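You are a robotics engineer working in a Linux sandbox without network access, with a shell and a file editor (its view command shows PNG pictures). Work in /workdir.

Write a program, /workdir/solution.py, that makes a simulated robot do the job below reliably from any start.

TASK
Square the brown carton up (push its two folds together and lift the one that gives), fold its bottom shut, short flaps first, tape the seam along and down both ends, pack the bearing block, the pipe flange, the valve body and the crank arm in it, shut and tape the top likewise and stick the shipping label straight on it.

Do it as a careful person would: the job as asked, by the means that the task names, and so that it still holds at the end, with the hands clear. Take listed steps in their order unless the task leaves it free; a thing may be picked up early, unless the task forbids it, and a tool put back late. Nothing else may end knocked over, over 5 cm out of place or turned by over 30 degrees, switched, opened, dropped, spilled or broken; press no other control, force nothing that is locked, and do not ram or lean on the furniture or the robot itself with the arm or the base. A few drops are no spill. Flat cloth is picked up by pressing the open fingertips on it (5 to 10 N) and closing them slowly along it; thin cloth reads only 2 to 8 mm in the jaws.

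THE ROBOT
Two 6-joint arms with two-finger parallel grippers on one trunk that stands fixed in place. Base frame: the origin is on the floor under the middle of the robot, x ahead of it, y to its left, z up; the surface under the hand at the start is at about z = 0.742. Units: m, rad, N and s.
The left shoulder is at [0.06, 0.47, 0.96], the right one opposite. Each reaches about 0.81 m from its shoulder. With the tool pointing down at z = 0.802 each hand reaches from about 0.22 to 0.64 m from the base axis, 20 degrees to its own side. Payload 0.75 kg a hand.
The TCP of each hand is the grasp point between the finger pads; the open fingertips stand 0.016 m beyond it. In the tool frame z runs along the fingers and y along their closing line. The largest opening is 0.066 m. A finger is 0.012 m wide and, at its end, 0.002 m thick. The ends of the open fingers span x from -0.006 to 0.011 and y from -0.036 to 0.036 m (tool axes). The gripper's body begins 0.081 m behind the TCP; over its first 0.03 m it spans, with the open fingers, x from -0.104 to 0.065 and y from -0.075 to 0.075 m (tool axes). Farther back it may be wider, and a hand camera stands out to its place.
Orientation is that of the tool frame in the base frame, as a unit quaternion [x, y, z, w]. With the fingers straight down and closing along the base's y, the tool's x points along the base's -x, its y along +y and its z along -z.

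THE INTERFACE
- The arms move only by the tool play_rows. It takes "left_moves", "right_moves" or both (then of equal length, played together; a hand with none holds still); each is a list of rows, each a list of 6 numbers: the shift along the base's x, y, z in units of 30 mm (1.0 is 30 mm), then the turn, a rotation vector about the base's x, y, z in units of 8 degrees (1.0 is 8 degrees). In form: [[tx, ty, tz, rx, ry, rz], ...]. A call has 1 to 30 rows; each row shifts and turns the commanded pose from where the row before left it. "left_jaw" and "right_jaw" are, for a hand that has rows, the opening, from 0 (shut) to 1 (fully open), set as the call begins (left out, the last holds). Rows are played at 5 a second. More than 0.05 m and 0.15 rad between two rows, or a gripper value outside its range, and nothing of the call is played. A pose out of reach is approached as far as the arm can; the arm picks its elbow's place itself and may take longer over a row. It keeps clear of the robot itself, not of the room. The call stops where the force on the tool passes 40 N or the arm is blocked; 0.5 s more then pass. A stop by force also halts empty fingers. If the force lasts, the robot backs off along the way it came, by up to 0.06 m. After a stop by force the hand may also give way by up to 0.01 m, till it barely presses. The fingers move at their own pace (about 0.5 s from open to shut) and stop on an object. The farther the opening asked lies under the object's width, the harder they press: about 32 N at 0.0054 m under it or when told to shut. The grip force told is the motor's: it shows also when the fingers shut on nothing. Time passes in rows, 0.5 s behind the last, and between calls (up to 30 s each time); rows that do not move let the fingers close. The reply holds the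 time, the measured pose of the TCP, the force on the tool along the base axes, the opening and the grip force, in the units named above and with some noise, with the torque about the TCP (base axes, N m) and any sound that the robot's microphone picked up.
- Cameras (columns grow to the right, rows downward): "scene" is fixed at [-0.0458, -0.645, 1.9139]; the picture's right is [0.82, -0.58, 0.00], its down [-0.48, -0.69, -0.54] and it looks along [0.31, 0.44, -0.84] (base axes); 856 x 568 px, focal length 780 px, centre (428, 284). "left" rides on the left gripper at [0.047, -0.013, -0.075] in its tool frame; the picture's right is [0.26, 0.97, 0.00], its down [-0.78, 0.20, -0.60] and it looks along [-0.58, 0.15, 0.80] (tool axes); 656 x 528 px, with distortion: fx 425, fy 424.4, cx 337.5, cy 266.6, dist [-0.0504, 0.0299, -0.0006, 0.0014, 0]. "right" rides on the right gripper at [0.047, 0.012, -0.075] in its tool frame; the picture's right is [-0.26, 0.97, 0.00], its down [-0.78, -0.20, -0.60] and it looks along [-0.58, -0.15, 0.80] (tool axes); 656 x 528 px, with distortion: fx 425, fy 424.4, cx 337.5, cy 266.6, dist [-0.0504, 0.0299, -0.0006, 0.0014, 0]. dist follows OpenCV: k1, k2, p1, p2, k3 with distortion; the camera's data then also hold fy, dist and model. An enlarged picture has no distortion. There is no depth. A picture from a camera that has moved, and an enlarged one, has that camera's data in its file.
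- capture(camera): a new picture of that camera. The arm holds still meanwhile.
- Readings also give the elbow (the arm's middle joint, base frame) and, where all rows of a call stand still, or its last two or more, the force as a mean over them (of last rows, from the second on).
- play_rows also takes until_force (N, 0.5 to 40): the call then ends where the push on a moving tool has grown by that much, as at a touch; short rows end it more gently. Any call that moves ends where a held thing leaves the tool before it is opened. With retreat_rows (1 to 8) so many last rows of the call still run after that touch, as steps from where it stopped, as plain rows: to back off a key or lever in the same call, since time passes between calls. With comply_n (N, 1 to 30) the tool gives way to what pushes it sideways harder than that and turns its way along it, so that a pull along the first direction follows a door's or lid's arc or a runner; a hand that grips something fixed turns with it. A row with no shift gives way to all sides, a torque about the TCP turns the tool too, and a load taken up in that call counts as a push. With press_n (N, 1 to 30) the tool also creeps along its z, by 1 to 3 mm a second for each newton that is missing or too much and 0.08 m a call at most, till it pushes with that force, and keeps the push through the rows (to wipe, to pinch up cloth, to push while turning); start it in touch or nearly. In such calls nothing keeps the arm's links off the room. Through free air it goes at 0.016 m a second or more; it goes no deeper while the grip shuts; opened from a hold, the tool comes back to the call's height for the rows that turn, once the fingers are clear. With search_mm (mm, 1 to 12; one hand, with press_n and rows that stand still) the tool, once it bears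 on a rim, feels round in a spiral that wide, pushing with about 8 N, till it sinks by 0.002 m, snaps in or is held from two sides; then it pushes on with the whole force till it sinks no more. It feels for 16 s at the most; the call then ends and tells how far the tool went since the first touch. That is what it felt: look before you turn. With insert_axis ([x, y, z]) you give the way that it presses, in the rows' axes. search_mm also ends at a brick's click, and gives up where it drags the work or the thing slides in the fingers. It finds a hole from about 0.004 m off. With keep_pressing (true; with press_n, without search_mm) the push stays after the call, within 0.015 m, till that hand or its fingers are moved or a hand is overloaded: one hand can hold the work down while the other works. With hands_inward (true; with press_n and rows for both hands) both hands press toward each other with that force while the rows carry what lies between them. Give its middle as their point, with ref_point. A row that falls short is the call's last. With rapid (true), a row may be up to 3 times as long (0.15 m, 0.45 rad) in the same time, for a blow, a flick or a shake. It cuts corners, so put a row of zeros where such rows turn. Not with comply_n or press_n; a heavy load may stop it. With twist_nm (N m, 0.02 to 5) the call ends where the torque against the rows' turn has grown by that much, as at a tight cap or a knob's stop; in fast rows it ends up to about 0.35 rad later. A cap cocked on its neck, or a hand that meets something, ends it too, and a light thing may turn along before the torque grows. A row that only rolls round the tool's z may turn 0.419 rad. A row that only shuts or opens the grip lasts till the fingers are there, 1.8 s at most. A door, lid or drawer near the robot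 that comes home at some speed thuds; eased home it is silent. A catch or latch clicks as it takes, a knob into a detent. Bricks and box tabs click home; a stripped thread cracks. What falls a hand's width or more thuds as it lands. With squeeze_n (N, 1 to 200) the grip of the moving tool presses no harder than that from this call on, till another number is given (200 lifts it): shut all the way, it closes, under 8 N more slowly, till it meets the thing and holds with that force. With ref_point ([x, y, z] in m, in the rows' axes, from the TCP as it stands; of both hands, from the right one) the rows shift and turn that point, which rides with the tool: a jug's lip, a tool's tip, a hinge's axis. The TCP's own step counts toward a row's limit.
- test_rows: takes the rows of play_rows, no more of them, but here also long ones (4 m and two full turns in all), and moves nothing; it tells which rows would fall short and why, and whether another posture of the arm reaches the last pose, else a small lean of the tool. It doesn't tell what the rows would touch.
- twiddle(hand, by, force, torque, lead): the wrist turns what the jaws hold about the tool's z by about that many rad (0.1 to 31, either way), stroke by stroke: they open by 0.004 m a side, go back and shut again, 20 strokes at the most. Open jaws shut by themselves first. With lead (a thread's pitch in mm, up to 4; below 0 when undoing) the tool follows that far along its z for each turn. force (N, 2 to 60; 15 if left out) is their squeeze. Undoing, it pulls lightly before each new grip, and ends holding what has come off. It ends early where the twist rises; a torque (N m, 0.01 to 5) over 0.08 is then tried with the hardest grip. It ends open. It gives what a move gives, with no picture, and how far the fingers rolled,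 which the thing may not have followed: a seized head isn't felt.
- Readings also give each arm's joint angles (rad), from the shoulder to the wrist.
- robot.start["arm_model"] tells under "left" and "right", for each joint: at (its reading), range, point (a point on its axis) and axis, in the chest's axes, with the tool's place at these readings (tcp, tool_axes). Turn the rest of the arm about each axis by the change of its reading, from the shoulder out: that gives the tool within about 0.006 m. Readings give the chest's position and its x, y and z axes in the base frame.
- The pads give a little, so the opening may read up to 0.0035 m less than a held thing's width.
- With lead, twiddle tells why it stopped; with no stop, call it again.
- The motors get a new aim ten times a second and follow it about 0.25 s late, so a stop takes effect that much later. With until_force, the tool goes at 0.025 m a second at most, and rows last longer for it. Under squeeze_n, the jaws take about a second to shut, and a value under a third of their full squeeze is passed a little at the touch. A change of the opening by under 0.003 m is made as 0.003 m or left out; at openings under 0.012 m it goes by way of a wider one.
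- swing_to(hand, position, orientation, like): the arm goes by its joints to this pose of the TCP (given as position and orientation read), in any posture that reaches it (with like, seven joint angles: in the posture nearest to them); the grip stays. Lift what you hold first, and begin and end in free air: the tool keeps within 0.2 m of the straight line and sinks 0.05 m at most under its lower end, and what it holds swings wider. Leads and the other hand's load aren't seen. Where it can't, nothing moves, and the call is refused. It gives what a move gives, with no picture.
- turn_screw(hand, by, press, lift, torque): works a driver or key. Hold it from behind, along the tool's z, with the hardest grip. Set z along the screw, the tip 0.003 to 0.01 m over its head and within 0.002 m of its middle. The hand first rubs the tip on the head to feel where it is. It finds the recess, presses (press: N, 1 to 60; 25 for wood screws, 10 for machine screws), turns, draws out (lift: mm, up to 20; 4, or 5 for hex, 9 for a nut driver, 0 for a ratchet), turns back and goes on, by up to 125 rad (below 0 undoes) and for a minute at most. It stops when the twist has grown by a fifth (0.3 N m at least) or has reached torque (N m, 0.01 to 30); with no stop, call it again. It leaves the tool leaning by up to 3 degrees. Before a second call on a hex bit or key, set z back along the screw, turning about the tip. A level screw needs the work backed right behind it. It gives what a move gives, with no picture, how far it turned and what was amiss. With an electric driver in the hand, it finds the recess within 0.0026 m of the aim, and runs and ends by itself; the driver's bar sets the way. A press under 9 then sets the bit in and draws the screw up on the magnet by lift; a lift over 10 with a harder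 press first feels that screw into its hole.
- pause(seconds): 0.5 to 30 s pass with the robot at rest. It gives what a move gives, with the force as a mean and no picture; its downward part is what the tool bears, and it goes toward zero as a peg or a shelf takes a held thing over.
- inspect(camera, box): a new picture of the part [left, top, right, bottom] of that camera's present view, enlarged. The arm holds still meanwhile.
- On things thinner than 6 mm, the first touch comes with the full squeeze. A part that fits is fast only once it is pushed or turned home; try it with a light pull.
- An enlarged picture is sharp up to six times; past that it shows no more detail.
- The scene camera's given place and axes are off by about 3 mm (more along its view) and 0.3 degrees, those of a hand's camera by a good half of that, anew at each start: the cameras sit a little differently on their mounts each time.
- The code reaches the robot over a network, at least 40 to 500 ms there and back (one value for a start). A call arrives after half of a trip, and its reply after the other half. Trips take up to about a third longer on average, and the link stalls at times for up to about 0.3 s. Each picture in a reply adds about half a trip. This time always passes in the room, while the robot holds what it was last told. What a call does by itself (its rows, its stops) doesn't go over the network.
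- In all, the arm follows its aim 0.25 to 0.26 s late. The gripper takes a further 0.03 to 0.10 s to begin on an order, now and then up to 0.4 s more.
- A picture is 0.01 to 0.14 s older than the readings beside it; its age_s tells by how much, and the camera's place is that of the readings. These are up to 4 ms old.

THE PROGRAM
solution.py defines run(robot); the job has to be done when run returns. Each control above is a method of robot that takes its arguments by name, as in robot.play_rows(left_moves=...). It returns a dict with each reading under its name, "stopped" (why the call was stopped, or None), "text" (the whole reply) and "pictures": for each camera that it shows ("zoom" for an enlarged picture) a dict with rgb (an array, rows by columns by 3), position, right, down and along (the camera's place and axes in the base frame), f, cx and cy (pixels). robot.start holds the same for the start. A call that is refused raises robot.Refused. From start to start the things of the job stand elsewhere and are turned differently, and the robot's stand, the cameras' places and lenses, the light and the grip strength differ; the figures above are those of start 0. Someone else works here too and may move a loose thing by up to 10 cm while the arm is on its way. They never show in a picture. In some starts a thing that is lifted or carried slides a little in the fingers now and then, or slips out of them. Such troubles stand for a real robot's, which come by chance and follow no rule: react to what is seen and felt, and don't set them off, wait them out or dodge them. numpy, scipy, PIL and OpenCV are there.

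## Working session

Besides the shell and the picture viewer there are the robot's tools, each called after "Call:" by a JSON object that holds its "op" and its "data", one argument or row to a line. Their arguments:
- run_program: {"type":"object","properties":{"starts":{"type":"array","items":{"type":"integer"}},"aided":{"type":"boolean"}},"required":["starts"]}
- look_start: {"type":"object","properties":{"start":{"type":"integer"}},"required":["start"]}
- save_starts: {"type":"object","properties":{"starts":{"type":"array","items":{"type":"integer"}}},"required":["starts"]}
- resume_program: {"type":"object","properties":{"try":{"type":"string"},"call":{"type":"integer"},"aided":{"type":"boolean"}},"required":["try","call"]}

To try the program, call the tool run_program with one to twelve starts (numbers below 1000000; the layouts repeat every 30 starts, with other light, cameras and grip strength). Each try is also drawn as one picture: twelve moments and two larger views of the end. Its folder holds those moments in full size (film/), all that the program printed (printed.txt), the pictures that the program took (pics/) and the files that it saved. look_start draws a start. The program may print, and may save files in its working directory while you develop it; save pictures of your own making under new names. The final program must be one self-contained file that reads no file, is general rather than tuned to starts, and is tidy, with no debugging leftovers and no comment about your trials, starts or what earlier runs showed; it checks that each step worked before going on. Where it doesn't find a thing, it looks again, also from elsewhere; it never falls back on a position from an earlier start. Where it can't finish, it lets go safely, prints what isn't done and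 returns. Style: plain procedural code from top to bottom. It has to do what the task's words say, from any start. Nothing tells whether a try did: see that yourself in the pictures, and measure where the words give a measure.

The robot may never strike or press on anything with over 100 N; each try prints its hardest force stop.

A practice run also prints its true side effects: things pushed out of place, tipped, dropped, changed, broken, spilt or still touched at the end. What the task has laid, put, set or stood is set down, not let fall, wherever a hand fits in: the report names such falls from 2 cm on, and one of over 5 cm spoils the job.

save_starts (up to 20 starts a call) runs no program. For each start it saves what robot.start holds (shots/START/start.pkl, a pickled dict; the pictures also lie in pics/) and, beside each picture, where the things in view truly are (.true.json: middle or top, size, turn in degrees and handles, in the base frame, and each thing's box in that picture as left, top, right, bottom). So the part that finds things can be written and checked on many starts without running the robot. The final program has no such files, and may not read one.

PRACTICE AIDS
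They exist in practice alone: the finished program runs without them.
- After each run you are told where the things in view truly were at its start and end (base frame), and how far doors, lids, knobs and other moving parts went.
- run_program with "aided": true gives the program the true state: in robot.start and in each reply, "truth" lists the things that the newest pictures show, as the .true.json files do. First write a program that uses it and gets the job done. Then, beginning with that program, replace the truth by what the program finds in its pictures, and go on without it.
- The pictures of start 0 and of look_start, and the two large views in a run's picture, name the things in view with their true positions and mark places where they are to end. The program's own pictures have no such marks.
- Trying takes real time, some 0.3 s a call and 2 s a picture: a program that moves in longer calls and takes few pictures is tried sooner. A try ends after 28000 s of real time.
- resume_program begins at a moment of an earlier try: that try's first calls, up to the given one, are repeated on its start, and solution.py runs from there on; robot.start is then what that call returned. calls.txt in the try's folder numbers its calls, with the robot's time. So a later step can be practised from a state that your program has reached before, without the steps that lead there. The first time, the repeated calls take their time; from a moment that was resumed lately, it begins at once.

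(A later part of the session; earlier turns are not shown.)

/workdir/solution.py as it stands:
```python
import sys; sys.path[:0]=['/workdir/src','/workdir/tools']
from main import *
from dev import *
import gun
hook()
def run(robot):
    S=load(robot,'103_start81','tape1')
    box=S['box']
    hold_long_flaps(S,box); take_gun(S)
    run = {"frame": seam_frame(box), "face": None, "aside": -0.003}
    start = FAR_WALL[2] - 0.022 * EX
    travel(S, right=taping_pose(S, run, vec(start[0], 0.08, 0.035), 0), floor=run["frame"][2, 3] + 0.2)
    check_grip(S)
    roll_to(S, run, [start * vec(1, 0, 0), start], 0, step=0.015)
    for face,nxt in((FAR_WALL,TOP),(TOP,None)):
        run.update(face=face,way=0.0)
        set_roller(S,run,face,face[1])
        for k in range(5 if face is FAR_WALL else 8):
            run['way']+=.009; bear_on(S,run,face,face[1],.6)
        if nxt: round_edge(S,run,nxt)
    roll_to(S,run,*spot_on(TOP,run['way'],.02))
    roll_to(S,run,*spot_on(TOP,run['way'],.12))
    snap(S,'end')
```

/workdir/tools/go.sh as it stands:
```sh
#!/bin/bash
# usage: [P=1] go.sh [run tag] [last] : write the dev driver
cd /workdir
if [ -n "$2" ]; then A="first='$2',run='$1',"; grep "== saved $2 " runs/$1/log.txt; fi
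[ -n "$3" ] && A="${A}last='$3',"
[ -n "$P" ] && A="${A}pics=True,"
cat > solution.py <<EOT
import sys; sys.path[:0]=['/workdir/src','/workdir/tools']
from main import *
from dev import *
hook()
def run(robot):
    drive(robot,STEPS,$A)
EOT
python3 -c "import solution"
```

```bash
cd /workdir/src; cat parts.py label.py square.py
```

```text
from flaps import *

# ---------------------------------------------------------------- packing

FLOOR_Z = MAT_Z + 2 * BOARD
# For each part: where the fingertips take it, its width there, the degrees between its pairs of faces (0 where it is round), and its quarter of the floor.
HOLDS = {"bearing block": (vec(0, -0.001, 0.011), 0.039, 90, vec(-1, -1)), "pipe flange": (vec(0, 0, 0.014), 0.029, 0, vec(1, 1)),
         "valve body": (vec(0, 0, 0.015), 0.036, 180, vec(-1, 1)), "crank arm": (vec(-0.0305, 0, 0.008), 0.029, 0, vec(1, -1))}


def floor_frame(box):
    """Frame on the carton's floor: x along it, away from the robot, and z up."""
    return pose((*box["place"][:2], FLOOR_Z), rz(box["place"][2] - np.pi / 2))


def packing_poses(name, box, x):
    """The tool in the part's frame and the part in the carton, for a twist and pitch of the grip and a place, turn and tilt."""
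    twist, pitch, u, v, turn, *tilt = x
    grip = tip_pose(HOLDS[name][0], rz(twist) @ ry(pitch) @ axes(-EZ, EY))
    placed = pose((u, v, 0), rot((*tilt, 0)) @ rz(turn))
    return grip, floor_frame(box) @ shifted(placed, -EZ * at(placed, SHAPES[name]["solids"])[..., 2].min())


def plan_packing(S, name, box):
    hand, (_, size, facets, quarter), solids = SHAPES[name]["hand"], HOLDS[name], SHAPES[name]["solids"]
    lying_at, carton = S["things"][name], box_solids(box)
    inside = np.concatenate([carton[np.ptp(carton[..., 2], axis=1) > 0.02]] + [S["solids"][other] for other in S["packed"]])
    beside = np.concatenate([obstacles(S, name), carton, ROBOT_BODY])

    def in_quarter(x):
        corners = at(inv(floor_frame(box)) @ packing_poses(name, box, x)[1], solids).reshape(-1, 3)[:, :2] * quarter
        return np.concatenate([(corners.min(0) + 0.003) / 0.006, (vec(LENGTH, WIDTH) / 2 - corners.max(0)) / 0.008,
                               [(26 * DEG - abs(x[1])) / 0.1, (16 * DEG - np.hypot(*x[5:])) / 0.07]])

    def within_reach(x):
        grip, placed = packing_poses(name, box, x)
        return [ease(hand, [lying_at @ grip])[0] / 0.5, ease(hand, [placed @ grip, shifted(placed @ grip, 0.11 * EZ)])[0] / 0.45]

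    def room(x):
        grip, placed = packing_poses(name, box, x)
        return [room_for(placed @ grip, inside, size + 0.008) / 0.007, clearance(at(placed, solids), inside) / 0.007,
                room_for(lying_at @ grip, beside, size + 0.015) / 0.006, room_for(grip, solids, size + 0.008) / 0.005 + 0.5]

    starts = [vec(twist, pitch, *(quarter * (0.046, 0.031)), turn, 0.15 * quarter[1], 0) for turn in (0, np.pi)
              for twist in np.arange(0, 360, facets or 30) * DEG for pitch in (0, -0.25, 0.25)]
    x, score = climb(starts, (0.15 * (facets == 0), 0.08, 0.004, 0.003, 0.08, 0.05, 0.05), in_quarter, within_reach, room)
    note("pack plan", name, score, x[:2] / DEG, x[2:4], x[4:] / DEG, in_quarter(x), within_reach(x), room(x))
    return packing_poses(name, box, x)


def take_part(S, name, grip):
    """Close the jaws on a part and lift it."""
    hand, size, T = SHAPES[name]["hand"], HOLDS[name][1], S["things"][name] @ grip
    travel(S, **{hand: shifted(T, -0.07 * T[:3, 2])}, floor=0.84, jaws={hand: size + 0.015})
    go(S, hand, shifted(T, -0.035 * T[:3, 2]), step=0.015)
    settle(S, hand)
    frame = seen_below(S, name)
    if frame is None:
        raise Trouble("the %s has been moved" % name)
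    T = frame @ grip
    go(S, hand, T, step=0.012)
    settle(S, hand, tries=2)
    set_jaw(S, hand, 0.0, 5)
    S["taken"][hand] = (T, size)
    if holds(S, hand, size):
        S["load"][hand] = (TIP, 1.5)
        go(S, hand, shifted(T, 0.05 * EZ), step=0.012)
    note("lifted", lag(S, hand) * 1000, width(S, hand))
    if not holds(S, hand, size):
        release(S, hand, size + 0.015)
        raise Trouble("the %s isn't in the jaws" % name)


def put_part(S, name, T):
    """Lower the held part into the carton till it stands, and let go."""
    hand, size = SHAPES[name]["hand"], HOLDS[name][1]
    above = eased(hand, shifted(T, 0.205 * EZ))
    travel(S, **{hand: above}, floor=0.97)
    settle(S, hand, within=0.004, tries=1)
    for height, step in ((0.11, 0.025), (0.045, 0.02), (0.010, 0.012)):
        go(S, hand, shifted(T, height * EZ), step=step)
        settle(S, hand, tries=2)
    feel(S, hand, -EZ, 0.02, step=0.003, behind=0.003)
    note("set down", (tool(S, hand)[:3, 3] - T[:3, 3]) * 1000, lag(S, hand) * 1000, width(S, hand))
    release(S, hand, size + 0.008)
    go(S, hand, shifted(T, 0.03 * EZ), step=0.01)
    go(S, hand, [shifted(T, 0.11 * EZ), above])


def move_part(S, name):
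    hand = SHAPES[name]["hand"]
    travel(S, **{other_hand(hand): parked(other_hand(hand))}, floor=0.98)
    find_thing(S, name, 0.24)
    grip, placed = plan_packing(S, name, S["box"])
    take_part(S, name, grip)
    put_part(S, name, placed @ grip)


def seen_in_carton(S, name):
    hand, middle = SHAPES[name]["hand"], floor_frame(S["box"])[:3, 3]
    target = at(floor_frame(S["box"]), (*HOLDS[name][3] * (0.046, 0.031), 0.02))
    travel(S, **{hand: overhead(hand, target, 0.33)}, floor=0.96, jaws={hand: JAW})
    rest(S)
    return spot(S, look(S, hand), name, middle, 0.12, FLOOR_Z)


def pack(S, name):
    for _ in range(4):
        attempt(S, move_part, name)
        find_carton(S, S["box"], loose=UPPER_FLAPS)
        frame = seen_in_carton(S, name)
        if frame is not None:
            note("packed", name, at(inv(floor_frame(S["box"])), frame[:3, 3]) * 1000)
            remember(S, name, frame)
            S["packed"].append(name)
            return
    raise Trouble("the %s isn't in the carton" % name)
from seam import *

# ---------------------------------------------------------------- the label

LABEL_SIZE, LABEL_TOP, LABEL_BITE, LABEL_PITCH = vec(0.114, 0.076), 0.075, 0.014, 20 * DEG
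LABEL_FREE = LABEL_SIZE[0] - LABEL_BITE


def pinch_frame(flat, pitch=LABEL_PITCH):
    """Frame between the pads where they pinch a flat label's near end: x along the label, which slopes down there."""
    return flat @ pose((LABEL_BITE - LABEL_SIZE[0] / 2, 0, 0), ry(pitch))


def label_goal(box):
    """The label lies along the seam on the carton's left half."""
    return seam_frame(box) @ pose((0, -0.034, 0), rz(np.pi))


def hanging_label(bend):
    """The outline of the label in the frame of its pinch, as its own weight bends it."""
    angles = bend * (1 - np.linspace(0.9, 0.1, 5) ** 3)
    spine = np.vstack([-LABEL_BITE * EX, np.zeros(3), np.cumsum(np.column_stack([np.cos(angles), 0 * angles, -np.sin(angles)]), 0) * LABEL_FREE / 5])
    corners = np.vstack([spine - LABEL_SIZE[1] / 2 * EY, spine[::-1] + LABEL_SIZE[1] / 2 * EY])
    return np.stack([corners, np.roll(corners, -1, 0)], 1)


def take_label(S, goal):
    """Pinch the end that stands out from the feeder and peel the label off. Returns the tool in the frame of the pinch."""
    flat = shifted(find_thing(S, "label", 0.28), LABEL_TOP * EZ)
    grips = [tip_pose(np.zeros(3), rz(yaw * DEG) @ axes(EX, roll * EZ)) for yaw in (0, 10, 20, -10, 30) for roll in (1, -1)]
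    grip, score = best_of(grips, lambda grip: ease("left", [pinch_frame(flat) @ grip, pinch_frame(goal) @ grip])[0] / 0.6,
                          lambda grip: room_for(shifted(pinch_frame(flat) @ grip, -0.03 * flat[:3, 0]), np.concatenate([box_solids(S["box"]), ROBOT_BODY]), 0.03) / 0.01)
    note("label grip", score, grip[:3, 2], grip[:3, 1])
    T, back = pinch_frame(flat) @ grip, -flat[:3, 0]
    travel(S, left=shifted(T, 0.04 * back + 0.06 * EZ), floor=0.86, jaws={"left": 0.03})
    go(S, "left", shifted(T, 0.03 * back))
    settle(S, "left")
    go(S, "left", T, step=0.008)
    settle(S, "left", within=0.0012)
    peek(S, "open")
    set_jaw(S, "left", 0.0, 5)
    S["taken"]["left"] = (T, 0.0)
    go(S, "left", [shifted(T, 0.01 * EZ + 0.003 * back), shifted(T, 0.04 * EZ + 0.005 * back)], step=0.006)
    go(S, "left", shifted(T, 0.14 * EZ + 0.01 * back), step=0.02)
    return grip


def fit_label(S, grip, goal):
    """Look at the hanging label with the other hand. Returns the tool in the frame of the pinch and the label's bend."""
    def model(x):
        return [("pale", at(tool(S, "left") @ inv(grip) @ pose(x[:3], rz(x[3])), hanging_label(x[4])))]

    target = at(tool(S, "left") @ inv(grip), 0.045 * EX)
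    for swing in (0.0, 40 * DEG):
        travel(S, right=overhead("right", target, 0.28, swing), floor=goal[2, 3] + 0.16, jaws={"right": JAW})
        rest(S, 1.0)
        view = look(S, "right")
        fits = [fit_outlines(S, model, vec(0, 0, 0, yaw, 22 * DEG), (0.005, 0.005, 0.002, 0.15, 0.1), [view], (30, 20, 12, 8, 5, 4), 4) for yaw in (0, -0.25, 0.25)]
        x, _, counts = max(fits, key=lambda fit: fit[2][0, 1])
        note("label fit", x[:3] * 1000, x[3:] / DEG, counts)
        show_fit([view], model(x))
        if counts[0, 1] > max(0.5 * counts[0, 0], 30):
            return inv(pose((*x[:2], 0), rz(x[3]))) @ grip, x[4]
    raise Trouble("the label isn't in the jaws")


def lay_label(S, goal, grip, bend):
    """The hanging end tacks first; the hand draws back as it sinks, so that the label lies down without a fold."""
    ahead, _, up = ry(LABEL_PITCH) @ hanging_label(bend)[6, 0]
    poses = [shifted(pinch_frame(goal) @ grip, height * EZ + (LABEL_FREE - ahead) * min(1.0, height / -up) ** 2 * goal[:3, 0])
             for height in (0.015 - up, *np.linspace(-up, 0.010, 7))]
    go(S, "left", poses[0], step=0.01)
    settle(S, "left", within=0.0012)
    go(S, "left", poses[1:], step=0.006)
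    peek(S, "laid")


def let_go_of_label(S, goal):
    """The right fingertips hold the label down while the left ones draw out from under it."""
    poses = [goal @ tip_pose(np.zeros(3), leaning(tilt * DEG, towards * DEG, closing * DEG)) for tilt in (15, 25) for towards in (120, 150, 90) for closing in range(0, 360, 45)]
    T = best_of(poses, lambda T: ease("right", [T])[0] / 0.6, lambda T: room_for(T, at(S["aim"]["left"], hand_solids(0.02))) / 0.02)[0]
    travel(S, right=shifted(T, 0.05 * EZ), floor=goal[2, 3] + 0.05, jaws={"right": 0.0})
    go(S, "right", shifted(T, 0.01 * EZ))
    settle(S, "right")
    S["push"]["right"] = -6 * EZ
    go(S, "right", [T] * 3, step=0.003)
    release(S, "left", 0.008)
    start = S["aim"]["left"]
    go(S, "left", shifted(start, -0.026 * goal[:3, 0]), step=0.004)
    S["push"]["right"] = np.zeros(3)
    move(S, [shifted(start, -0.04 * goal[:3, 0] + 0.02 * EZ), shifted(start, -0.05 * goal[:3, 0] + 0.12 * EZ)], shifted(T, 0.03 * EZ), step=0.015)
    travel(S, left=parked("left"), floor=0.95)


def press_label(S, goal):
    """Dab the label down all over with the two fingertips."""
    def spots(R):
        return [goal @ tip_pose(along * EX, R) for along in np.linspace(-0.05, 0.05, 8)]

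    turns = [ry(tilt * DEG) @ axes(-EZ, sense * EY) for tilt in (0, -12, 12, -24) for sense in (1, -1)]
    hand, R = best_of([(hand, R) for R in turns for hand in ("right", "left")], lambda way: ease(way[0], [shifted(T, 0.012 * EZ) for T in spots(way[1])[::7]])[0] / 0.5)[0]
    note("dab", hand, R[:, 2])
    travel(S, **{hand: shifted(spots(R)[0], 0.04 * EZ), other_hand(hand): parked(other_hand(hand))}, floor=goal[2, 3] + 0.04)
    for way, opening in ((1, 0.0), (-1, 0.028), (1, 0.056)):
        go(S, hand, shifted(spots(R)[::way][0], 0.012 * EZ), jaw=opening)
        settle(S, hand)
        for T in spots(R)[::way]:
            S["push"][hand] = np.zeros(3)
            go(S, hand, [shifted(S["aim"][hand], (T[2, 3] + 0.010 - S["aim"][hand][2, 3]) * EZ)] * 2 + [shifted(T, 0.010 * EZ), shifted(T, 0.004 * EZ)])
            S["push"][hand] = -7 * EZ
            go(S, hand, [T] * 2)
        S["push"][hand] = np.zeros(3)
        go(S, hand, shifted(T, 0.012 * EZ), step=0.004)
    go(S, hand, shifted(T, 0.06 * EZ), jaw=JAW)


def seen_label(S, goal):
    """How far the label on the carton lies from its goal: along, across and in turn; or None."""
    travel(S, right=overhead("right", goal[:3, 3], 0.26), left=parked("left"), floor=goal[2, 3] + 0.06, jaws={"right": JAW})
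    rest(S)
    frame = spot(S, look(S, "right"), "label", goal[:3, 3], 0.08, goal[2, 3] - LABEL_TOP)
    if frame is None:
        return None
    return vec(*(inv(goal) @ frame)[:2, 3], wrap(2 * bearing_of((inv(goal) @ frame)[:3, 0])) / 2)


def fetch_label(S):
    grip = take_label(S, label_goal(S["box"]))
    goal = label_goal(find_carton(S, S["box"], hands=["right"]))
    travel(S, left=shifted(pinch_frame(goal) @ grip, 0.10 * EZ + 0.02 * goal[:3, 0]), floor=goal[2, 3] + 0.08)
    settle(S, "left")
    lay_label(S, goal, *fit_label(S, grip, goal))
    let_go_of_label(S, goal)
    press_label(S, goal)


def stick_label(S):
    for _ in range(3):
        attempt(S, fetch_label)
        off = seen_label(S, label_goal(find_carton(S, S["box"])))
        note("label off", off)
        if off is not None:
            break
    if off is None or abs(off[2]) > 5 * DEG:
        raise Trouble("the label isn't straight on the carton")
from label import *

# ---------------------------------------------------------------- squaring up

FOLD_LIMIT = 135 * DEG
# Tilt, bearing of the fingers and bearing of their closing line, as the left hand turns out of the rising wall's way.
LEFT_TURNS = vec((25, 31, -14), (24, 45, 30), (19, 80, 65), (12, 90, 90)) * DEG


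def wedge_point(grip):
    """The end of the outer finger's pad, with the jaws open: the wedge that takes a fold at its hinge line."""
    return vec(0.004, SIDE[grip["hand"]] * (-1 if grip["rolled"] else 1) * JAW / 2, 0.016)


def wedge(S, grip):
    return at(inv(grip["frame"]), at(tool(S, grip["hand"]), wedge_point(grip)))


def wedge_pose(grip, u, z, tilt, towards, closing, out=0.0):
    R = grip["frame"][:3, :3] @ ry(-SIDE[grip["hand"]] * out) @ leaning(tilt, towards, closing + (0.0 if grip["rolled"] else np.pi))
    return pose(at(grip["frame"], (u, grip["v"], z)) - R @ wedge_point(grip), R)


def upper_fold(left, fold):
    """Where the fold that gives lies, for the other one at u = left."""
    return vec(left + LENGTH + WIDTH * np.cos(fold), BOARD + WIDTH * np.sin(fold))


def turn_poses(grip, u):
    return [wedge_pose(grip, u - back, 0.001, *turn) for turn, back in zip(LEFT_TURNS, (0, 0.002, 0.004, 0.004))]


def stop_pose(grip, u, z, fold):
    """The left hand as a stop at the lower fold, leaning away as far as the rising wall needs."""
    return wedge_pose(grip, u, z, *LEFT_TURNS[-1], max(0.0, fold - (42 if grip["rolled"] else 54) * DEG))


def lifting_pose(grip, u, z, fold=0.0):
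    return wedge_pose(grip, u, z, 18 * DEG, np.pi, 0.0, max(0.0, fold - 60 * DEG) / 4)


def squaring_grips(frame):
    """Where along its fold each hand takes it, and the way round that suits its arm best."""
    grips = []
    for hand, v in (("left", np.clip(0.15 * frame[0, 0], -0.03, 0.03)), ("right", -0.03)):
        ways = [{"hand": hand, "frame": frame, "v": v, "rolled": rolled} for rolled in (False, True)]
        for grip in ways:
            if hand == "left":
                grip["poses"] = turn_poses(grip, -0.117) + [stop_pose(grip, u, 0.01, a * DEG) for u, a in ((-0.09, 55), (-0.06, 70), (-0.03, 84))]
            else:
                grip["poses"] = [lifting_pose(grip, *upper_fold(u, a * DEG), a * DEG) for u, a in ((-0.11, 0), (-0.02, 84), (-0.02, 135))]
        grips.append(max(ways, key=lambda grip: ease(hand, grip["poses"])[0]))
    return grips


def squeeze_folds(S, low, high, fold, force, down=0.0):
    """Set both hands to push along the line between the two folds."""
    along = low["frame"][:3, :3] @ unit(np.insert(upper_fold(0, fold), 1, high["v"] - low["v"]))
    force = min(force, strongest_push(S, "right", along))
    S["push"] = {"left": min(0.7 * force, strongest_push(S, "left", along) * 0.8) * along * vec(1, 1, 0) - down * EZ, "right": -force * along}


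def spare(S, low, high, fold):
    """By how much the wedges stand farther apart than the folds would at this angle."""
    span = np.linalg.norm(wedge(S, high) - wedge(S, low))
    return span - np.hypot(np.linalg.norm(upper_fold(0, fold) - (0, BOARD)), high["v"] - low["v"])


def slide_onto_fold(S, high, start, end, level):
    """Bring the right wedge in level, putting its height right on the way."""
    S["push"]["right"] = np.zeros(3)
    go(S, "right", lifting_pose(high, start, level), step=0.008)
    for u in np.arange(start - 0.005, end, -0.005):
        go(S, "right", lifting_pose(high, u, level), step=0.005)
        note("glide", wedge(S, high) * 1000, level * 1000)
        S["bias"]["right"][2] += np.clip(0.55 * (level - wedge(S, high)[2]), -0.003, 0.003)


def break_open(S, low, high, mat):
    """Push the flat carton's folds together at their hinge lines and lift the right one. Returns whether it gave."""
    for height in (0.0092, 0.0078, 0.0106, 0.0092):
        stop = wedge(S, low)[0]
        slide_onto_fold(S, high, min(stop + 0.412, 0.292), stop + 0.366, mat + height)
        u, _, z = wedge(S, high)
        squeeze_folds(S, low, high, FLAT_FOLD, 18.0, 9.0)
        move(S, turn_poses(low, stop)[0], [lifting_pose(high, u, z)] * 3)
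        before = spare(S, low, high, FLAT_FOLD)
        move(S, turn_poses(low, stop)[0], lifting_pose(high, u - 0.002, z + 0.028), step=0.004)
        shrunk = before - spare(S, low, high, FLAT_FOLD)
        note("lifted", height, S["push"]["right"], wedge(S, low) * 1000, wedge(S, high) * 1000, before * 1000, shrunk * 1000)
        peek(S, "lifted")
        if abs(before) < 0.008 and 0.001 < shrunk < 0.005:
            return True
        squeeze_folds(S, low, high, FLAT_FOLD, 3.0, 9.0)
        move(S, turn_poses(low, stop)[0], lifting_pose(high, u, z), step=0.005)
        if abs(before) > 0.008 or shrunk > 0.005:
            break
    return False


def raise_walls(S, low, high, fold):
    """Go on pushing the folds together till the walls stand upright, shoving the carton clear of the left side's things."""
    stop = wedge(S, low)[0]
    over = wedge(S, high)[2] - upper_fold(0, fold)[1]

    def lifted(angle, shift=0.0):
        return lifting_pose(high, *upper_fold(stop + 0.005 + shift, angle) + (0, over), angle)

    before = spare(S, low, high, fold)
    squeeze_folds(S, low, high, 38 * DEG, 6.0, 4.0)
    move(S, stop_pose(low, stop, 0.001, 0.0), [lifted(a) for a in np.linspace(fold, 38 * DEG, 4)[1:]], step=0.006)
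    note("38", wedge(S, low) * 1000, wedge(S, high) * 1000, before, spare(S, low, high, 38 * DEG))
    peek(S, "38")
    if abs(spare(S, low, high, 38 * DEG) - before) > 0.009:
        squeeze_folds(S, low, high, fold, 3.0, 4.0)
        move(S, stop_pose(low, stop, 0.001, 0.0), lifted(fold), step=0.008)
        return False
    squeeze_folds(S, low, high, 84 * DEG, 4.0)
    steps = [(a * DEG, 0.095 * (a - 38) / 46) for a in np.linspace(38, 84, 7)[1:]]
    move(S, [stop_pose(low, stop + shift, 0.007, a) for a, shift in steps], [lifted(a, shift) for a, shift in steps], step=0.008)
    note("84", wedge(S, low) * 1000, wedge(S, high) * 1000)
    peek(S, "84")
    return True


def overbend(S, low, high):
    """The right wedge alone takes the creases as far as they go, since they spring back, and lets them return."""
    turn, corner, left = high["frame"][:3, :3], wedge(S, high), wedge(S, low)[0] + 0.008
    fold = np.arccos(np.clip((corner[0] - left - LENGTH) / WIDTH, -1, 1))
    over = corner[2] - upper_fold(left, fold)[1]

    def sweep(start, end, press, drive):
        radial = turn @ vec(np.cos(end), 0, np.sin(end))
        S["push"]["right"] = -press * radial + drive * np.cross(radial, turn[:, 1])
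        go(S, "right", [lifting_pose(high, *upper_fold(left, a) + (0, over), a) for a in np.linspace(start, end, 5)[1:]], step=0.008)
        note("sweep", end / DEG, wedge(S, high) * 1000, S["reply"]["right_contact_force"])

    sweep(fold, 90 * DEG, 12.0, 1.5)
    S["push"]["left"] = np.zeros(3)
    go(S, "left", [shifted(S["aim"]["left"], k * turn @ vec(-0.04, 0, 0.07)) for k in (1, 3)])
    peek(S, "off")
    sweep(90 * DEG, 102 * DEG, 8.0, 1.5)
    sweep(102 * DEG, 116 * DEG, 1.0, 1.5)
    peek(S, "116")
    sweep(116 * DEG, FOLD_LIMIT, 0.0, 3.0)
    peek(S, "135")
    rest(S, 30)
    peek(S, "135")
    sweep(FOLD_LIMIT, 95 * DEG, 0.0, 0.0)
    go(S, "right", [shifted(S["aim"]["right"], turn @ vec(0.06, 0, up)) for up in (0.002, 0.06)], step=0.012)
    peek(S, "free")


def push_square(S, T, fold):
    """One go at squaring the carton that lies at T with its walls at this angle."""
    low, high = squaring_grips(T @ pose((0, 0, -BOARD)))
    flat = fold < 8 * DEG
    left, corner = turn_poses(low, -LENGTH / 2 - 0.007)[0 if flat else -1], upper_fold(-LENGTH / 2, fold)
    right, up = lifting_pose(high, corner[0] + 0.032, 0.0 if flat else corner[1]), 0.10 * EZ
    travel(S, [shifted(left, up)] + low["poses"][0 if flat else 3:], [shifted(right, up)] + high["poses"], jaws={"left": JAW, "right": JAW})
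    move(S, [shifted(left, 0.02 * EZ), shifted(left, 0.01 * EZ)], [shifted(right, 0.02 * EZ), shifted(right, 0.01 * EZ)], step=0.02)
    settle(S, "left")
    S["push"]["left"] = -9 * EZ
    go(S, "left", left, step=0.004)
    if flat:
        feel(S, "right", -EZ, 0.024)
        note("mat", wedge(S, high) * 1000)
        if not break_open(S, low, high, wedge(S, high)[2]):
            return
        fold = 12.5 * DEG
        squeeze_folds(S, low, high, fold, 10.0, 6.0)
        move(S, turn_poses(low, wedge(S, low)[0])[1:], S["aim"]["right"], turn=0.1)
        peek(S, "spun")
    else:
        slide_onto_fold(S, high, corner[0] + 0.032, wedge(S, low)[0] + corner[0] + LENGTH / 2, corner[1] - 0.002)
    if raise_walls(S, low, high, fold):
        overbend(S, low, high)


def lying_box(x, fold, shift=0.0):
    """The lying carton whose front wall has this place, shifted along its length."""
    return carton_state("lying", *at(lying(*x), (shift + WIDTH / 2 * np.cos(fold), 0, 0))[:2], x[2], fold)


def front_place(box):
    return vec(*front_frame(box)[:2, 3], box["place"][2])


def squaring_ratings(S, x):
    """How well the flat carton lies there for squaring: on the mat, within both arms' reach and with room for the hands."""
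    low, high = squaring_grips(lying(*x) @ pose((0, 0, -BOARD)))
    things, stop = obstacles(S), at(lying(*x), (-LENGTH / 2 - 0.007, low["v"], 0))
    return [ease("left", low["poses"])[0] / 0.55, ease("right", high["poses"])[0] / 0.7,
            *(MAT_SIZE / 2 - abs(stop[:2] - S["mat"])) / 0.012, (0.075 - abs(x[0] - S["mat"][0])) / 0.04,
            min(room_for(T, things, JAW) for T in (low["poses"][0], low["poses"][2], stop_pose(low, -0.117, 0.001, 0.0))) / 0.014,
            room_for(lifting_pose(high, 0.285, 0.0), things, JAW) / 0.010, clearance(flat_model(x)[0][1], things) / 0.012]


def drag_flat(S, start, goal):
    """Press on the flat carton with both hands and slide it over the mat."""
    frames, steps = [blend(lying(*start), lying(*goal), s) for s in np.linspace(0, 1, 6)], {}
    for hand, u, z in (("left", -0.05, 0.005), ("right", 0.105, 0.008)):
        grips = [tip_pose(vec(u, 0, z), leaning(20 * DEG, (1 - SIDE[hand]) * np.pi / 2 + SIDE[hand] * aside * DEG, closing * DEG))
                 for aside in (30, 60, 0) for closing in (90, -90, 60, -120, 120, -60)]
        grip = best_of(grips, lambda grip: (SIDE[hand] * (0.0275 - at(grip, HAND_HULL)[:, 0])).min() / 0.01,
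                       lambda grip: ease(hand, [F @ grip for F in frames[::5]])[0] / 0.5, lambda grip: min(room_over_bench(S, F @ grip) for F in frames[::5]) / 0.015)[0]
        pull = 1.2 * unit(at(frames[-1] @ grip, TIP) - at(frames[0] @ grip, TIP))
        steps[hand] = [(shifted(frames[0] @ grip, 0.015 * EZ), np.zeros(3))] + [(F @ grip, (k > 0) * pull - 5 * EZ) for k, F in enumerate(frames)] + [(frames[-1] @ grip, -2 * EZ)]
    come_to_flaps(S, steps, {hand: 0.0 for hand in HANDS}, 0.08)
    bear_along(S, {hand: steps[hand][1:] for hand in HANDS}, most=2.5)
    withdraw(S, *HANDS)


def square_up(S):
    """Square the carton, after sliding it to where the hands have room, till its walls stay near upright."""
    box, drags = S["box"], 0
    for _ in range(9):
        x, flat = front_place(box), box["fold"] < 8 * DEG
        note("ratings", np.round(squaring_ratings(S, x), 2))
        if flat and drags < 3 and min(squaring_ratings(S, x)) < 0.65:
            starts = [x] + [vec(ahead, aside, yaw * DEG) for ahead in S["mat"][0] + vec(-0.02, 0.02) for aside in (-0.03, 0.0, 0.03) for yaw in (-5, 5, 15)]
            goal, score = climb(starts, (0.012, 0.012, 0.05), lambda place: squaring_ratings(S, place), rounds=70)
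            note("drag", goal, score, np.round(squaring_ratings(S, goal), 2))
            if min(squaring_ratings(S, goal)) > min(squaring_ratings(S, x)) + 0.2:
                attempt(S, drag_flat, x, goal)
                box, drags = find_carton(S, lying_box(goal, FLAT_FOLD), box, fold_spread=0.01), drags + 1
                peek(S, "dragged")
                continue
        if attempt(S, push_square, lying(*x), FLAT_FOLD if flat else box["fold"]):
            withdraw(S, *HANDS)
        box = find_carton(S, *(lying_box(x, fold * DEG, shift) for fold, shift in ((86, 0.095), (2, 0), (18, 0), (35, 0.04), (60, 0.08))), fold_spread=0.25)
        peek(S, "squared")
        if box["fold"] > 76 * DEG:
            return
    raise Trouble("the carton doesn't stay square")
```

```bash
cd /workdir; tools/go.sh "" ""
```

```text
(no output)
```

Call:
{"op": "run_program", "data": {
  "starts": [64,63,65,89,87],
  "aided": true
}}

```text
start 64: the program ran to its end; ended at 1383 s after 809 calls; force stops 0; side effects: none; picture: runs/105_start64/film.png
truly, at the start (base frame, m): brown carton middle [0.369, 0.056, 0.744], turned -82.0 degrees; bearing block middle [0.286, 0.263, 0.754], turned 142.0 degrees; brown carton inside top [0.325, 0.051, 0.82], turned -82.0 degrees; pipe flange middle [0.251, -0.331, 0.756], turned -84.0 degrees; valve body middle [0.288, 0.428, 0.757], turned 72.0 degrees; crank arm middle [0.245, -0.459, 0.752], turned 70.0 degrees; shipping label middle [0.469, 0.303, 0.815], turned -69.0 degrees; brown carton back bottom flap middle [0.301, -0.104, 0.753], turned to 0.0 degrees (shut 90.0, open 0.0); label feeder middle [0.493, 0.312, 0.777], turned -69.0 degrees; brown carton back wall middle [0.389, -0.092, 0.753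], turned to 178.0 degrees (shut 90.0, open 0.0); brown carton back top flap middle [0.477, -0.08, 0.753], turned to 0.0 degrees (shut 90.0, open 0.0); brown carton left wall middle [0.365, 0.091, 0.75], turned to 2.0 degrees (shut 90.0, open 0.0); brown carton left top flap middle [0.449, 0.103, 0.75], turned to 0.0 degrees (shut 90.0, open 0.0); brown carton front bottom flap middle [0.281, 0.045, 0.744], turned to 0.0 degrees (shut 90.0, open 0.0); brown carton left bottom flap middle [0.28, 0.08, 0.75], turned to 0.0 degrees (shut 90.0, open 0.0); brown carton front top flap middle [0.457, 0.068, 0.744], turned to 0.0 degrees (shut 90.0, open 0.0)
truly, at the end (base frame, m): brown carton middle [0.379, 0.04, 0.794], turned -26.0 degrees; shipping label middle [0.366, 0.002, 0.847], turned -116.0 degrees; red tape gun middle [0.457, -0.367, 0.769], turned 31.0 degrees; label feeder middle [0.493, 0.312, 0.777], turned -69.0 degrees; brown carton back wall middle [0.317, -0.1, 0.794], turned to 92.4 degrees (shut 90.0, open 0.0); brown carton back top flap middle [0.334, -0.066, 0.845], turned to 89.8 degrees (shut 90.0, open 0.0); brown carton right top flap middle [0.414, -0.063, 0.841], turned to 90.0 degrees (shut 90.0, open 0.0); brown carton left top flap middle [0.282, 0.003, 0.841], turned to 90.0 degrees (shut 90.0, open 0.0); brown carton right wall middle [0.449, -0.079, 0.794], turned to 87.6 degrees (shut 90.0, open 0.0); brown carton left wall middle [0.247, 0.019, 0.794], turned to 87.6 degrees (shut 90.0, open 0.0); brown carton front top flap middle [0.362, 0.006, 0.845], turned to 90.3 degrees (shut 90.0, open 0.0)
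truly, parts that move: brown carton back bottom flap turns from 90 (shut) to 0 (open) degrees: 0 at the start, -0.4 to 90.5 on the way, 90 at the end; brown carton back wall turns from 90 (shut) to 0 (open) degrees: 178 at the start, 45 to 178 on the way, 92.4 at the end; brown carton back top flap turns from 90 (shut) to 0 (open) degrees: 0 at the start, -81.7 to 90.3 on the way, 89.8 at the end; brown carton left wall turns from 90 (shut) to 0 (open) degrees: 2 at the start, 2 to 135 on the way, 87.6 at the end; brown carton left top flap turns from 90 (shut) to 0 (open) degrees: 0 at the start, 0 to 143.7 on the way, 90 at the end; brown carton front bottom flap turns from 90 (shut) to 0 (open) degrees: 0 at the start, 0 to 90.4 on the way, 90 at the end; brown carton left bottom flap turns from 90 (shut) to 0 (open) degrees: 0 at the start, 0 to 135.9 on the way, 89.7 at the end; brown carton front top flap turns from 90 (shut) to 0 (open) degrees: 0 at the start, -84.1 to 90.3 on the way, 90.3 at the end

start 63: the program ran to its end; ended at 1372 s after 873 calls; force stops 0; side effects: none; picture: runs/105_start63/film.png
truly, at the start (base frame, m): brown carton middle [0.393, -0.025, 0.744], turned -77.0 degrees; bearing block middle [0.323, 0.351, 0.754], turned 129.0 degrees; brown carton inside top [0.349, -0.035, 0.82], turned -77.0 degrees; pipe flange middle [0.288, -0.272, 0.756], turned -89.0 degrees; valve body middle [0.308, 0.479, 0.757], turned 122.0 degrees; crank arm middle [0.334, -0.504, 0.752], turned 36.0 degrees; shipping label middle [0.45, 0.308, 0.815], turned -100.0 degrees; brown carton back wall middle [0.426, -0.171, 0.753], turned to 178.0 degrees (shut 90.0, open 0.0); brown carton back bottom flap middle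 [0.339, -0.191, 0.753], turned to 0.0 degrees (shut 90.0, open 0.0); brown carton back top flap middle [0.513, -0.152, 0.753], turned to 0.0 degrees (shut 90.0, open 0.0); brown carton front bottom flap middle [0.306, -0.045, 0.744], turned to 0.0 degrees (shut 90.0, open 0.0); brown carton left wall middle [0.385, 0.009, 0.75], turned to 2.0 degrees (shut 90.0, open 0.0); brown carton left bottom flap middle [0.302, -0.01, 0.75], turned to 0.0 degrees (shut 90.0, open 0.0); brown carton front top flap middle [0.479, -0.005, 0.744], turned to 0.0 degrees (shut 90.0, open 0.0); brown carton left top flap middle [0.468, 0.028, 0.75], turned to 0.0 degrees (shut 90.0, open 0.0); red tape gun middle [0.532, -0.345, 0.769], turned 15.0 degrees
truly, at the end (base frame, m): brown carton middle [0.376, 0.027, 0.794], turned -25.0 degrees; shipping label middle [0.363, -0.013, 0.847], turned -115.0 degrees; label feeder middle [0.475, 0.303, 0.777], turned -100.0 degrees; brown carton back wall middle [0.315, -0.114, 0.794], turned to 91.4 degrees (shut 90.0, open 0.0); brown carton back top flap middle [0.331, -0.079, 0.845], turned to 89.8 degrees (shut 90.0, open 0.0); red tape gun middle [0.526, -0.322, 0.769], turned 38.0 degrees; brown carton right wall middle [0.447, -0.09, 0.794], turned to 88.6 degrees (shut 90.0, open 0.0); brown carton left top flap middle [0.279, -0.012, 0.841], turned to 90.0 degrees (shut 90.0, open 0.0); brown carton front top flap middle [0.36, -0.007, 0.845], turned to 90.3 degrees (shut 90.0, open 0.0); brown carton left wall middle [0.244, 0.003, 0.794], turned to 88.6 degrees (shut 90.0, open 0.0)
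truly, parts that move: brown carton back wall turns from 90 (shut) to 0 (open) degrees: 178 at the start, 45 to 178 on the way, 91.4 at the end; brown carton back bottom flap turns from 90 (shut) to 0 (open) degrees: 0 at the start, 0 to 90.4 on the way, 90 at the end; brown carton back top flap turns from 90 (shut) to 0 (open) degrees: 0 at the start, -81.6 to 90.4 on the way, 89.8 at the end; brown carton front bottom flap turns from 90 (shut) to 0 (open) degrees: 0 at the start, 0 to 90.4 on the way, 90 at the end; brown carton left wall turns from 90 (shut) to 0 (open) degrees: 2 at the start, 2 to 135 on the way, 88.6 at the end; brown carton left bottom flap turns from 90 (shut) to 0 (open) degrees: 0 at the start, 0 to 154.4 on the way, 89.7 at the end; brown carton front top flap turns from 90 (shut) to 0 (open) degrees: 0 at the start, -86.6 to 90.4 on the way, 90.3 at the end; brown carton left top flap turns from 90 (shut) to 0 (open) degrees: 0 at the start, 0 to 138.7 on the way, 90 at the end

start 65: the program ran to its end; ended at 1382 s after 839 calls; force stops 0; side effects: none; picture: runs/105_start65/film.png
truly, at the start (base frame, m): brown carton middle [0.393, 0.111, 0.744], turned -86.0 degrees; bearing block middle [0.299, 0.334, 0.754], turned -116.0 degrees; brown carton inside top [0.349, 0.108, 0.82], turned -86.0 degrees; pipe flange middle [0.313, -0.282, 0.756], turned -96.0 degrees; valve body middle [0.421, 0.488, 0.757], turned -31.0 degrees; crank arm middle [0.322, -0.432, 0.752], turned 94.0 degrees; shipping label middle [0.401, 0.351, 0.815], turned -91.0 degrees; label feeder middle [0.427, 0.351, 0.777], turned -91.0 degrees; brown carton back bottom flap middle [0.316, -0.045, 0.753], turned to 0.0 degrees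 (shut 90.0, open 0.0); brown carton right bottom flap middle [0.323, -0.08, 0.746], turned to -0.0 degrees (shut 90.0, open 0.0); brown carton back wall middle [0.405, -0.038, 0.753], turned to 178.0 degrees (shut 90.0, open 0.0); brown carton front bottom flap middle [0.305, 0.104, 0.744], turned to 0.0 degrees (shut 90.0, open 0.0); brown carton right wall middle [0.408, -0.074, 0.746], turned to 2.0 degrees (shut 90.0, open 0.0); brown carton left bottom flap middle [0.306, 0.14, 0.75], turned to 0.0 degrees (shut 90.0, open 0.0); brown carton left wall middle [0.391, 0.146, 0.75], turned to 2.0 degrees (shut 90.0, open 0.0); brown carton back top flap middle [0.493, -0.032, 0.753], turned to 0.0 degrees (shut 90.0, open 0.0)
truly, at the end (base frame, m): brown carton middle [0.379, 0.028, 0.794], turned -25.0 degrees; shipping label middle [0.364, -0.01, 0.847], turned -115.0 degrees; label feeder middle [0.427, 0.351, 0.777], turned -91.0 degrees; brown carton back wall middle [0.317, -0.113, 0.794], turned to 91.2 degrees (shut 90.0, open 0.0); brown carton back top flap middle [0.333, -0.078, 0.845], turned to 89.8 degrees (shut 90.0, open 0.0); brown carton right top flap middle [0.414, -0.074, 0.841], turned to 90.0 degrees (shut 90.0, open 0.0); red tape gun middle [0.555, -0.354, 0.769], turned -6.0 degrees; brown carton right wall middle [0.449, -0.089, 0.794], turned to 88.8 degrees (shut 90.0, open 0.0); brown carton back bottom flap middle [0.333, -0.078, 0.744], turned to 90.0 degrees (shut 90.0, open 0.0); brown carton left top flap middle [0.281, -0.011, 0.841], turned to 90.0 degrees (shut 90.0, open 0.0); brown carton front top flap middle [0.363, -0.007, 0.845], turned to 90.3 degrees (shut 90.0, open 0.0); brown carton left wall middle [0.246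, 0.004, 0.794], turned to 88.8 degrees (shut 90.0, open 0.0)
truly, parts that move: brown carton back bottom flap turns from 90 (shut) to 0 (open) degrees: 0 at the start, 0 to 90.4 on the way, 90 at the end; brown carton right bottom flap turns from 90 (shut) to 0 (open) degrees: -0 at the start, -0 to 154.7 on the way, 89.7 at the end; brown carton back wall turns from 90 (shut) to 0 (open) degrees: 178 at the start, 45 to 178 on the way, 91.2 at the end; brown carton front bottom flap turns from 90 (shut) to 0 (open) degrees: 0 at the start, 0 to 90.3 on the way, 90 at the end; brown carton right wall turns from 90 (shut) to 0 (open) degrees: 2 at the start, 2 to 135 on the way, 88.8 at the end; brown carton left bottom flap turns from 90 (shut) to 0 (open) degrees: 0 at the start, 0 to 143.3 on the way, 89.7 at the end; brown carton left wall turns from 90 (shut) to 0 (open) degrees: 2 at the start, 2 to 135 on the way, 88.8 at the end; brown carton back top flap turns from 90 (shut) to 0 (open) degrees: 0 at the start, -81 to 90.3 on the way, 89.8 at the end

start 89: the program ran to its end; ended at 908 s after 547 calls; force stops 0; side effects: none; picture: runs/105_start89/film.png
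truly, at the start (base frame, m): brown carton middle [0.415, 0.073, 0.744], turned -104.0 degrees; bearing block middle [0.35, 0.312, 0.754], turned 95.0 degrees; brown carton inside top [0.371, 0.084, 0.82], turned -104.0 degrees; pipe flange middle [0.313, -0.284, 0.756], turned 83.0 degrees; valve body middle [0.368, 0.42, 0.757], turned -100.0 degrees; crank arm middle [0.31, -0.409, 0.752], turned -141.0 degrees; shipping label middle [0.452, 0.304, 0.815], turned -94.0 degrees; brown carton back bottom flap middle [0.291, -0.05, 0.753], turned to 0.0 degrees (shut 90.0, open 0.0); brown carton right bottom flap middle [0.286, -0.085, 0.746], turned to -0.0 degrees (shut 90.0, open 0.0); brown carton back wall middle [0.377, -0.072, 0.753], turned to 178.0 degrees (shut 90.0, open 0.0); brown carton right wall middle [0.369, -0.106, 0.746], turned to 2.0 degrees (shut 90.0, open 0.0); brown carton front bottom flap middle [0.328, 0.095, 0.744], turned to 0.0 degrees (shut 90.0, open 0.0); label feeder middle [0.478, 0.302, 0.777], turned -94.0 degrees; brown carton back top flap middle [0.463, -0.094, 0.753], turned to 0.0 degrees (shut 90.0, open 0.0); brown carton left bottom flap middle [0.341, 0.128, 0.75], turned to 0.0 degrees (shut 90.0, open 0.0); brown carton right top flap middle [0.451, -0.127, 0.746], turned to -0.0 degrees (shut 90.0, open 0.0)
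truly, at the end (base frame, m): brown carton middle [0.389, 0.039, 0.795], turned -27.0 degrees; bearing block middle [0.309, -0.035, 0.763], turned 145.0 degrees; brown carton inside top [0.353, -0.029, 0.75], turned -27.0 degrees; pipe flange middle [0.407, -0.032, 0.766], turned -24.0 degrees; valve body middle [0.368, 0.42, 0.757], turned -100.0 degrees; crank arm middle [0.31, -0.409, 0.752], turned -141.0 degrees; shipping label middle [0.452, 0.304, 0.815], turned -94.0 degrees; brown carton left top flap middle [0.256, 0.021, 0.88], turned to 0.0 degrees (shut 90.0, open 0.0); brown carton front top flap middle [0.4, 0.062, 0.874], turned to -42.1 degrees (shut 90.0, open 0.0); brown carton back top flap middle [0.311, -0.123, 0.874], turned to -41.2 degrees (shut 90.0, open 0.0); brown carton left wall middle [0.256, 0.021, 0.795], turned to 87.7 degrees (shut 90.0, open 0.0); brown carton right top flap middle [0.455, -0.082, 0.88], turned to -0.0 degrees (shut 90.0, open 0.0); brown carton left bottom flap middle [0.291, 0.005, 0.748], turned to 89.8 degrees (shut 90.0, open 0.0); brown carton back wall middle [0.323, -0.1, 0.794], turned to 92.3 degrees (shut 90.0, open 0.0); brown carton front bottom flap middle [0.371, 0.006, 0.744], turned to 90.1 degrees (shut 90.0, open 0.0); brown carton back bottom flap middle [0.341, -0.066, 0.744], turned to 89.7 degrees (shut 90.0, open 0.0)
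truly, parts that move: brown carton back bottom flap turns from 90 (shut) to 0 (open) degrees: 0 at the start, 0 to 90.4 on the way, 89.7 at the end; brown carton right bottom flap turns from 90 (shut) to 0 (open) degrees: -0 at the start, -0 to 152.5 on the way, 89.8 at the end; brown carton back wall turns from 90 (shut) to 0 (open) degrees: 178 at the start, 45 to 178 on the way, 92.3 at the end; brown carton right wall turns from 90 (shut) to 0 (open) degrees: 2 at the start, 2 to 135 on the way, 87.7 at the end; brown carton front bottom flap turns from 90 (shut) to 0 (open) degrees: 0 at the start, 0 to 90.4 on the way, 90.1 at the end; brown carton back top flap turns from 90 (shut) to 0 (open) degrees: 0 at the start, -81.2 to 3.3 on the way, -41.2 at the end; brown carton left bottom flap turns from 90 (shut) to 0 (open) degrees: 0 at the start, 0 to 145.1 on the way, 89.8 at the end; brown carton right top flap turns from 90 (shut) to 0 (open) degrees: -0 at the start, -0 to -0 on the way, -0 at the end
the valve body has been moved
the valve body has been moved
the valve body has been moved
the valve body has been moved
FAILED packed Trouble("the valve body isn't in the carton")

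start 87: the program ran to its end; ended at 1281 s after 817 calls; force stops 0; side effects: none; picture: runs/105_start87/film.png
truly, at the start (base frame, m): brown carton middle [0.474, 0.079, 0.744], turned -81.0 degrees; bearing block middle [0.392, 0.278, 0.754], turned 165.0 degrees; brown carton inside top [0.43, 0.072, 0.82], turned -81.0 degrees; pipe flange middle [0.403, -0.336, 0.756], turned -175.0 degrees; valve body middle [0.373, 0.424, 0.757], turned -136.0 degrees; crank arm middle [0.518, -0.498, 0.752], turned -121.0 degrees; shipping label middle [0.512, 0.334, 0.815], turned -81.0 degrees; brown carton back bottom flap middle [0.409, -0.083, 0.753], turned to 0.0 degrees (shut 90.0, open 0.0); brown carton right bottom flap middle [0.419, -0.117, 0.746], turned to -0.0 degrees (shut 90.0, open 0.0); brown carton back wall middle [0.497, -0.07, 0.753], turned to 178.0 degrees (shut 90.0, open 0.0); brown carton right wall middle [0.503, -0.104, 0.746], turned to 2.0 degrees (shut 90.0, open 0.0); brown carton front bottom flap middle [0.386, 0.065, 0.744], turned to 0.0 degrees (shut 90.0, open 0.0); brown carton left bottom flap middle [0.385, 0.1, 0.75], turned to 0.0 degrees (shut 90.0, open 0.0); brown carton back top flap middle [0.585, -0.056, 0.753], turned to 0.0 degrees (shut 90.0, open 0.0); brown carton left wall middle [0.468, 0.113, 0.75], turned to 2.0 degrees (shut 90.0, open 0.0); brown carton right top flap middle [0.587, -0.091, 0.746], turned to -0.0 degrees (shut 90.0, open 0.0)
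truly, at the end (base frame, m): brown carton middle [0.417, 0.035, 0.794], turned -22.0 degrees; shipping label middle [0.402, -0.005, 0.847], turned -113.0 degrees; label feeder middle [0.538, 0.339, 0.777], turned -81.0 degrees; brown carton back wall middle [0.362, -0.108, 0.794], turned to 91.4 degrees (shut 90.0, open 0.0); brown carton back top flap middle [0.376, -0.073, 0.845], turned to 90.1 degrees (shut 90.0, open 0.0); brown carton right top flap middle [0.457, -0.065, 0.841], turned to 90.0 degrees (shut 90.0, open 0.0); brown carton left top flap middle [0.322, -0.007, 0.841], turned to 90.0 degrees (shut 90.0, open 0.0); red tape gun middle [0.621, -0.355, 0.769], turned -6.0 degrees; brown carton right wall middle [0.493, -0.079, 0.794], turned to 88.6 degrees (shut 90.0, open 0.0); brown carton front top flap middle [0.403, 0.0, 0.845], turned to 90.3 degrees (shut 90.0, open 0.0); brown carton left wall middle [0.286, 0.006, 0.794], turned to 88.6 degrees (shut 90.0, open 0.0)
truly, parts that move: brown carton back bottom flap turns from 90 (shut) to 0 (open) degrees: 0 at the start, 0 to 90.4 on the way, 90 at the end; brown carton right bottom flap turns from 90 (shut) to 0 (open) degrees: -0 at the start, -0 to 150.4 on the way, 89.7 at the end; brown carton back wall turns from 90 (shut) to 0 (open) degrees: 178 at the start, 45 to 178 on the way, 91.4 at the end; brown carton right wall turns from 90 (shut) to 0 (open) degrees: 2 at the start, 2 to 135 on the way, 88.6 at the end; brown carton front bottom flap turns from 90 (shut) to 0 (open) degrees: 0 at the start, 0 to 90.4 on the way, 90 at the end; brown carton left bottom flap turns from 90 (shut) to 0 (open) degrees: 0 at the start, 0 to 147.2 on the way, 89.7 at the end; brown carton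 back top flap turns from 90 (shut) to 0 (open) degrees: 0 at the start, -79.3 to 90.3 on the way, 90.1 at the end; brown carton left wall turns from 90 (shut) to 0 (open) degrees: 2 at the start, 2 to 135 on the way, 88.6 at the end
the tape doesn't come off the roll
```

```bash
cd /workdir; grep -n "valve" runs/105_start89/log.txt | cut -c1-330 | head; grep -c "" runs/105_start89/log.txt; ls runs/105_start89/f_* | tail -8; cat > tools/tape.sh <<'E'
#!/bin/bash
for r in "$@"; do echo $r; grep "^r \|^grip\|^edge\|^near\|^tape \[\|^far\|^middle\|^stood\|^!!" $r/log.txt | awk '/^stood/{printf "\n"; next} /^grip/{printf "[g%.0f] ", $8; next} /^r /{ if ($7+0!=0 || $8+0!=0) { y=$14; if (y>100) y-=154; if (!(k++) ) printf "(a%s y%s x%s)",$3,y,$2; if ($NF=="rip") printf "R"; else if ($0~/snap/) printf "S"; else printf "." } else k=0; next} /^tape/{n=0; for(i=2;i<=NF;i++){v=$i; gsub(/[][,]/,"",v); printf (v=="nan"?"?":(v>0.18?"#":"_"))}; printf " "; next} {printf " %s ", $1}' | cut -c1-900; echo; done
E
chmod +x tools/tape.sh; tools/tape.sh runs/105_*
```

```text
6:spot valve body [0.358, 0.43, -1.7238] 0.8929 0.9385
299:spot valve body [0.3568, 0.4295, -1.7238] 0.8711 0.8636
300:pack plan valve body 0.5553 [180.0, 10.2483] [-0.0445, 0.0379] [175.1799, 12.3025, -2.8859] [1.819, 2.3427, 3.4143, 2.1839, 2.7492, 0.8387] [1.9855, 0.6993] [0.5905, 2.3414, 5.0936, 1.3]
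301:still there valve body 0.3493 [0.0008, 0.008]
302:!! trouble the valve body has been moved
307:spot valve body [0.305, -0.022, -2.0783] 0.6482 0.4638
308:spot valve body [0.3579, 0.4286, -1.7238] 0.8701 0.8785
309:pack plan valve body 0.5238 [180.0, 13.4512] [-0.046, 0.0383] [175.7944, 12.1746, -5.2466] [2.1603, 2.4371, 3.0977, 2.1552, 2.1902, 0.6839] [1.9857, 0.6743] [0.5791, 2.3725, 5.6959, 1.3]
310:still there valve body 0.3318 [0.0008, 0.058]
311:!! trouble the valve body has been moved
336
runs/105_start89/f_043.png
runs/105_start89/f_044.png
runs/105_start89/f_045.png
runs/105_start89/f_046.png
runs/105_start89/f_047.png
runs/105_start89/f_048.png
runs/105_start89/f_049.png
runs/105_start89/f_050.png
runs/105_start63

[g39] [g40] (a-3 y-27 x-125)....[g46] (a-15 y-13 x-125)R.R.R far [g47] (a-15 y-9 x-107).R.R.R.R.R.R.R. middle R.R.R.R.R edge [g53] (a-15 y15 x125)....[g54] (a-27 y9 x125).R.R...[g48] (a-2 y41 x125).......[g48] (a-15 y39 x125).......[g44] (a-39 y17 x125).....R near [g42] ..S[g35] ################## ???_______________ 
[g45] [g49] (a-3 y2 x-125).R.R.R far [g50] (a-3 y9 x-107).R.R.R.R.R.R.R. middle .RR.R.R..R edge [g55] (a-3 y30 x125)....[g53] (a-15 y12 x125)R.R.R near [g52] R[g49] ?################# 

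runs/105_start64

[g51] [g52] (a-3 y1 x-125).R.R.R far [g52] (a-3 y1 x-107).R.RR..R.R.R.R. middle R.R.R.R.R edge [g51] (a-3 y-3 x125)RR.R near [g51] ...S[g51] ################## ???_______________ 
[g50] [g51] (a-3 y-1 x-125).R.R.R far [g50] (a-3 y0 x-107)..R.R.R.R.R.R.R. middle .RR.R.R.R edge [g50] (a-3 y1 x125)RR.R near [g49] R[g50] ################## 

runs/105_start65

[g35] [g35] (a-3 y1 x-125)R.R.R far [g36] (a-3 y0 x-107).R.R.R.R.R.R.R. middle R.R.R.R..R edge [g34] (a-3 y-9 x125)R.R.R near [g38] ...S[g51] ################## ???#__________???? 
[g37] [g37] (a-3 y3 x-125).R.R.R far [g40] (a-3 y4 x-107).R.R.R.R.R.R.R. middle .RR.R.R.R edge [g39] (a-3 y-1 x125).RR.R near [g39] R[g49] ################## 

runs/105_start87

[g36] [g36] (a-3 y9 x-125).R.R.R far [g36] (a-3 y2 x-107).R.RR.R.R.R.R.R middle .R.R.R.R edge [g30] (a-3 y-14 x125).R..R..[g31] (a-15 y-22 x125)......[g31] (a9 y2 x125)......[g31] (a-3 y-10 x125)......[g36] (a-27 y-16 x125)......[g35] (a21 y31 x125)...... !! [g45] ################## ???___________???? 
[g36] [g35] (a-3 y5 x-125).R.R.R far [g35] (a-3 y-2 x-107).R.R.R.R.R.R.R. middle R.R.R.R.R edge [g32] (a-3 y-9 x125)RR.R near [g31] R[g37] ################## 

runs/105_start89

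[g36] [g36] (a-3 y6 x-125).R.R.R far [g37] (a-3 y5 x-107).R.R.R.R.R.R.R. middle R.R.R.R.R edge [g33] (a-3 y-16 x125)R.R...[g32] (a-15 y-34 x125)........[g33] (a9 y-5 x125).....R near [g37] ...S[g41] ################## ???___________????  !!  !!  !!  !!  !! 
```

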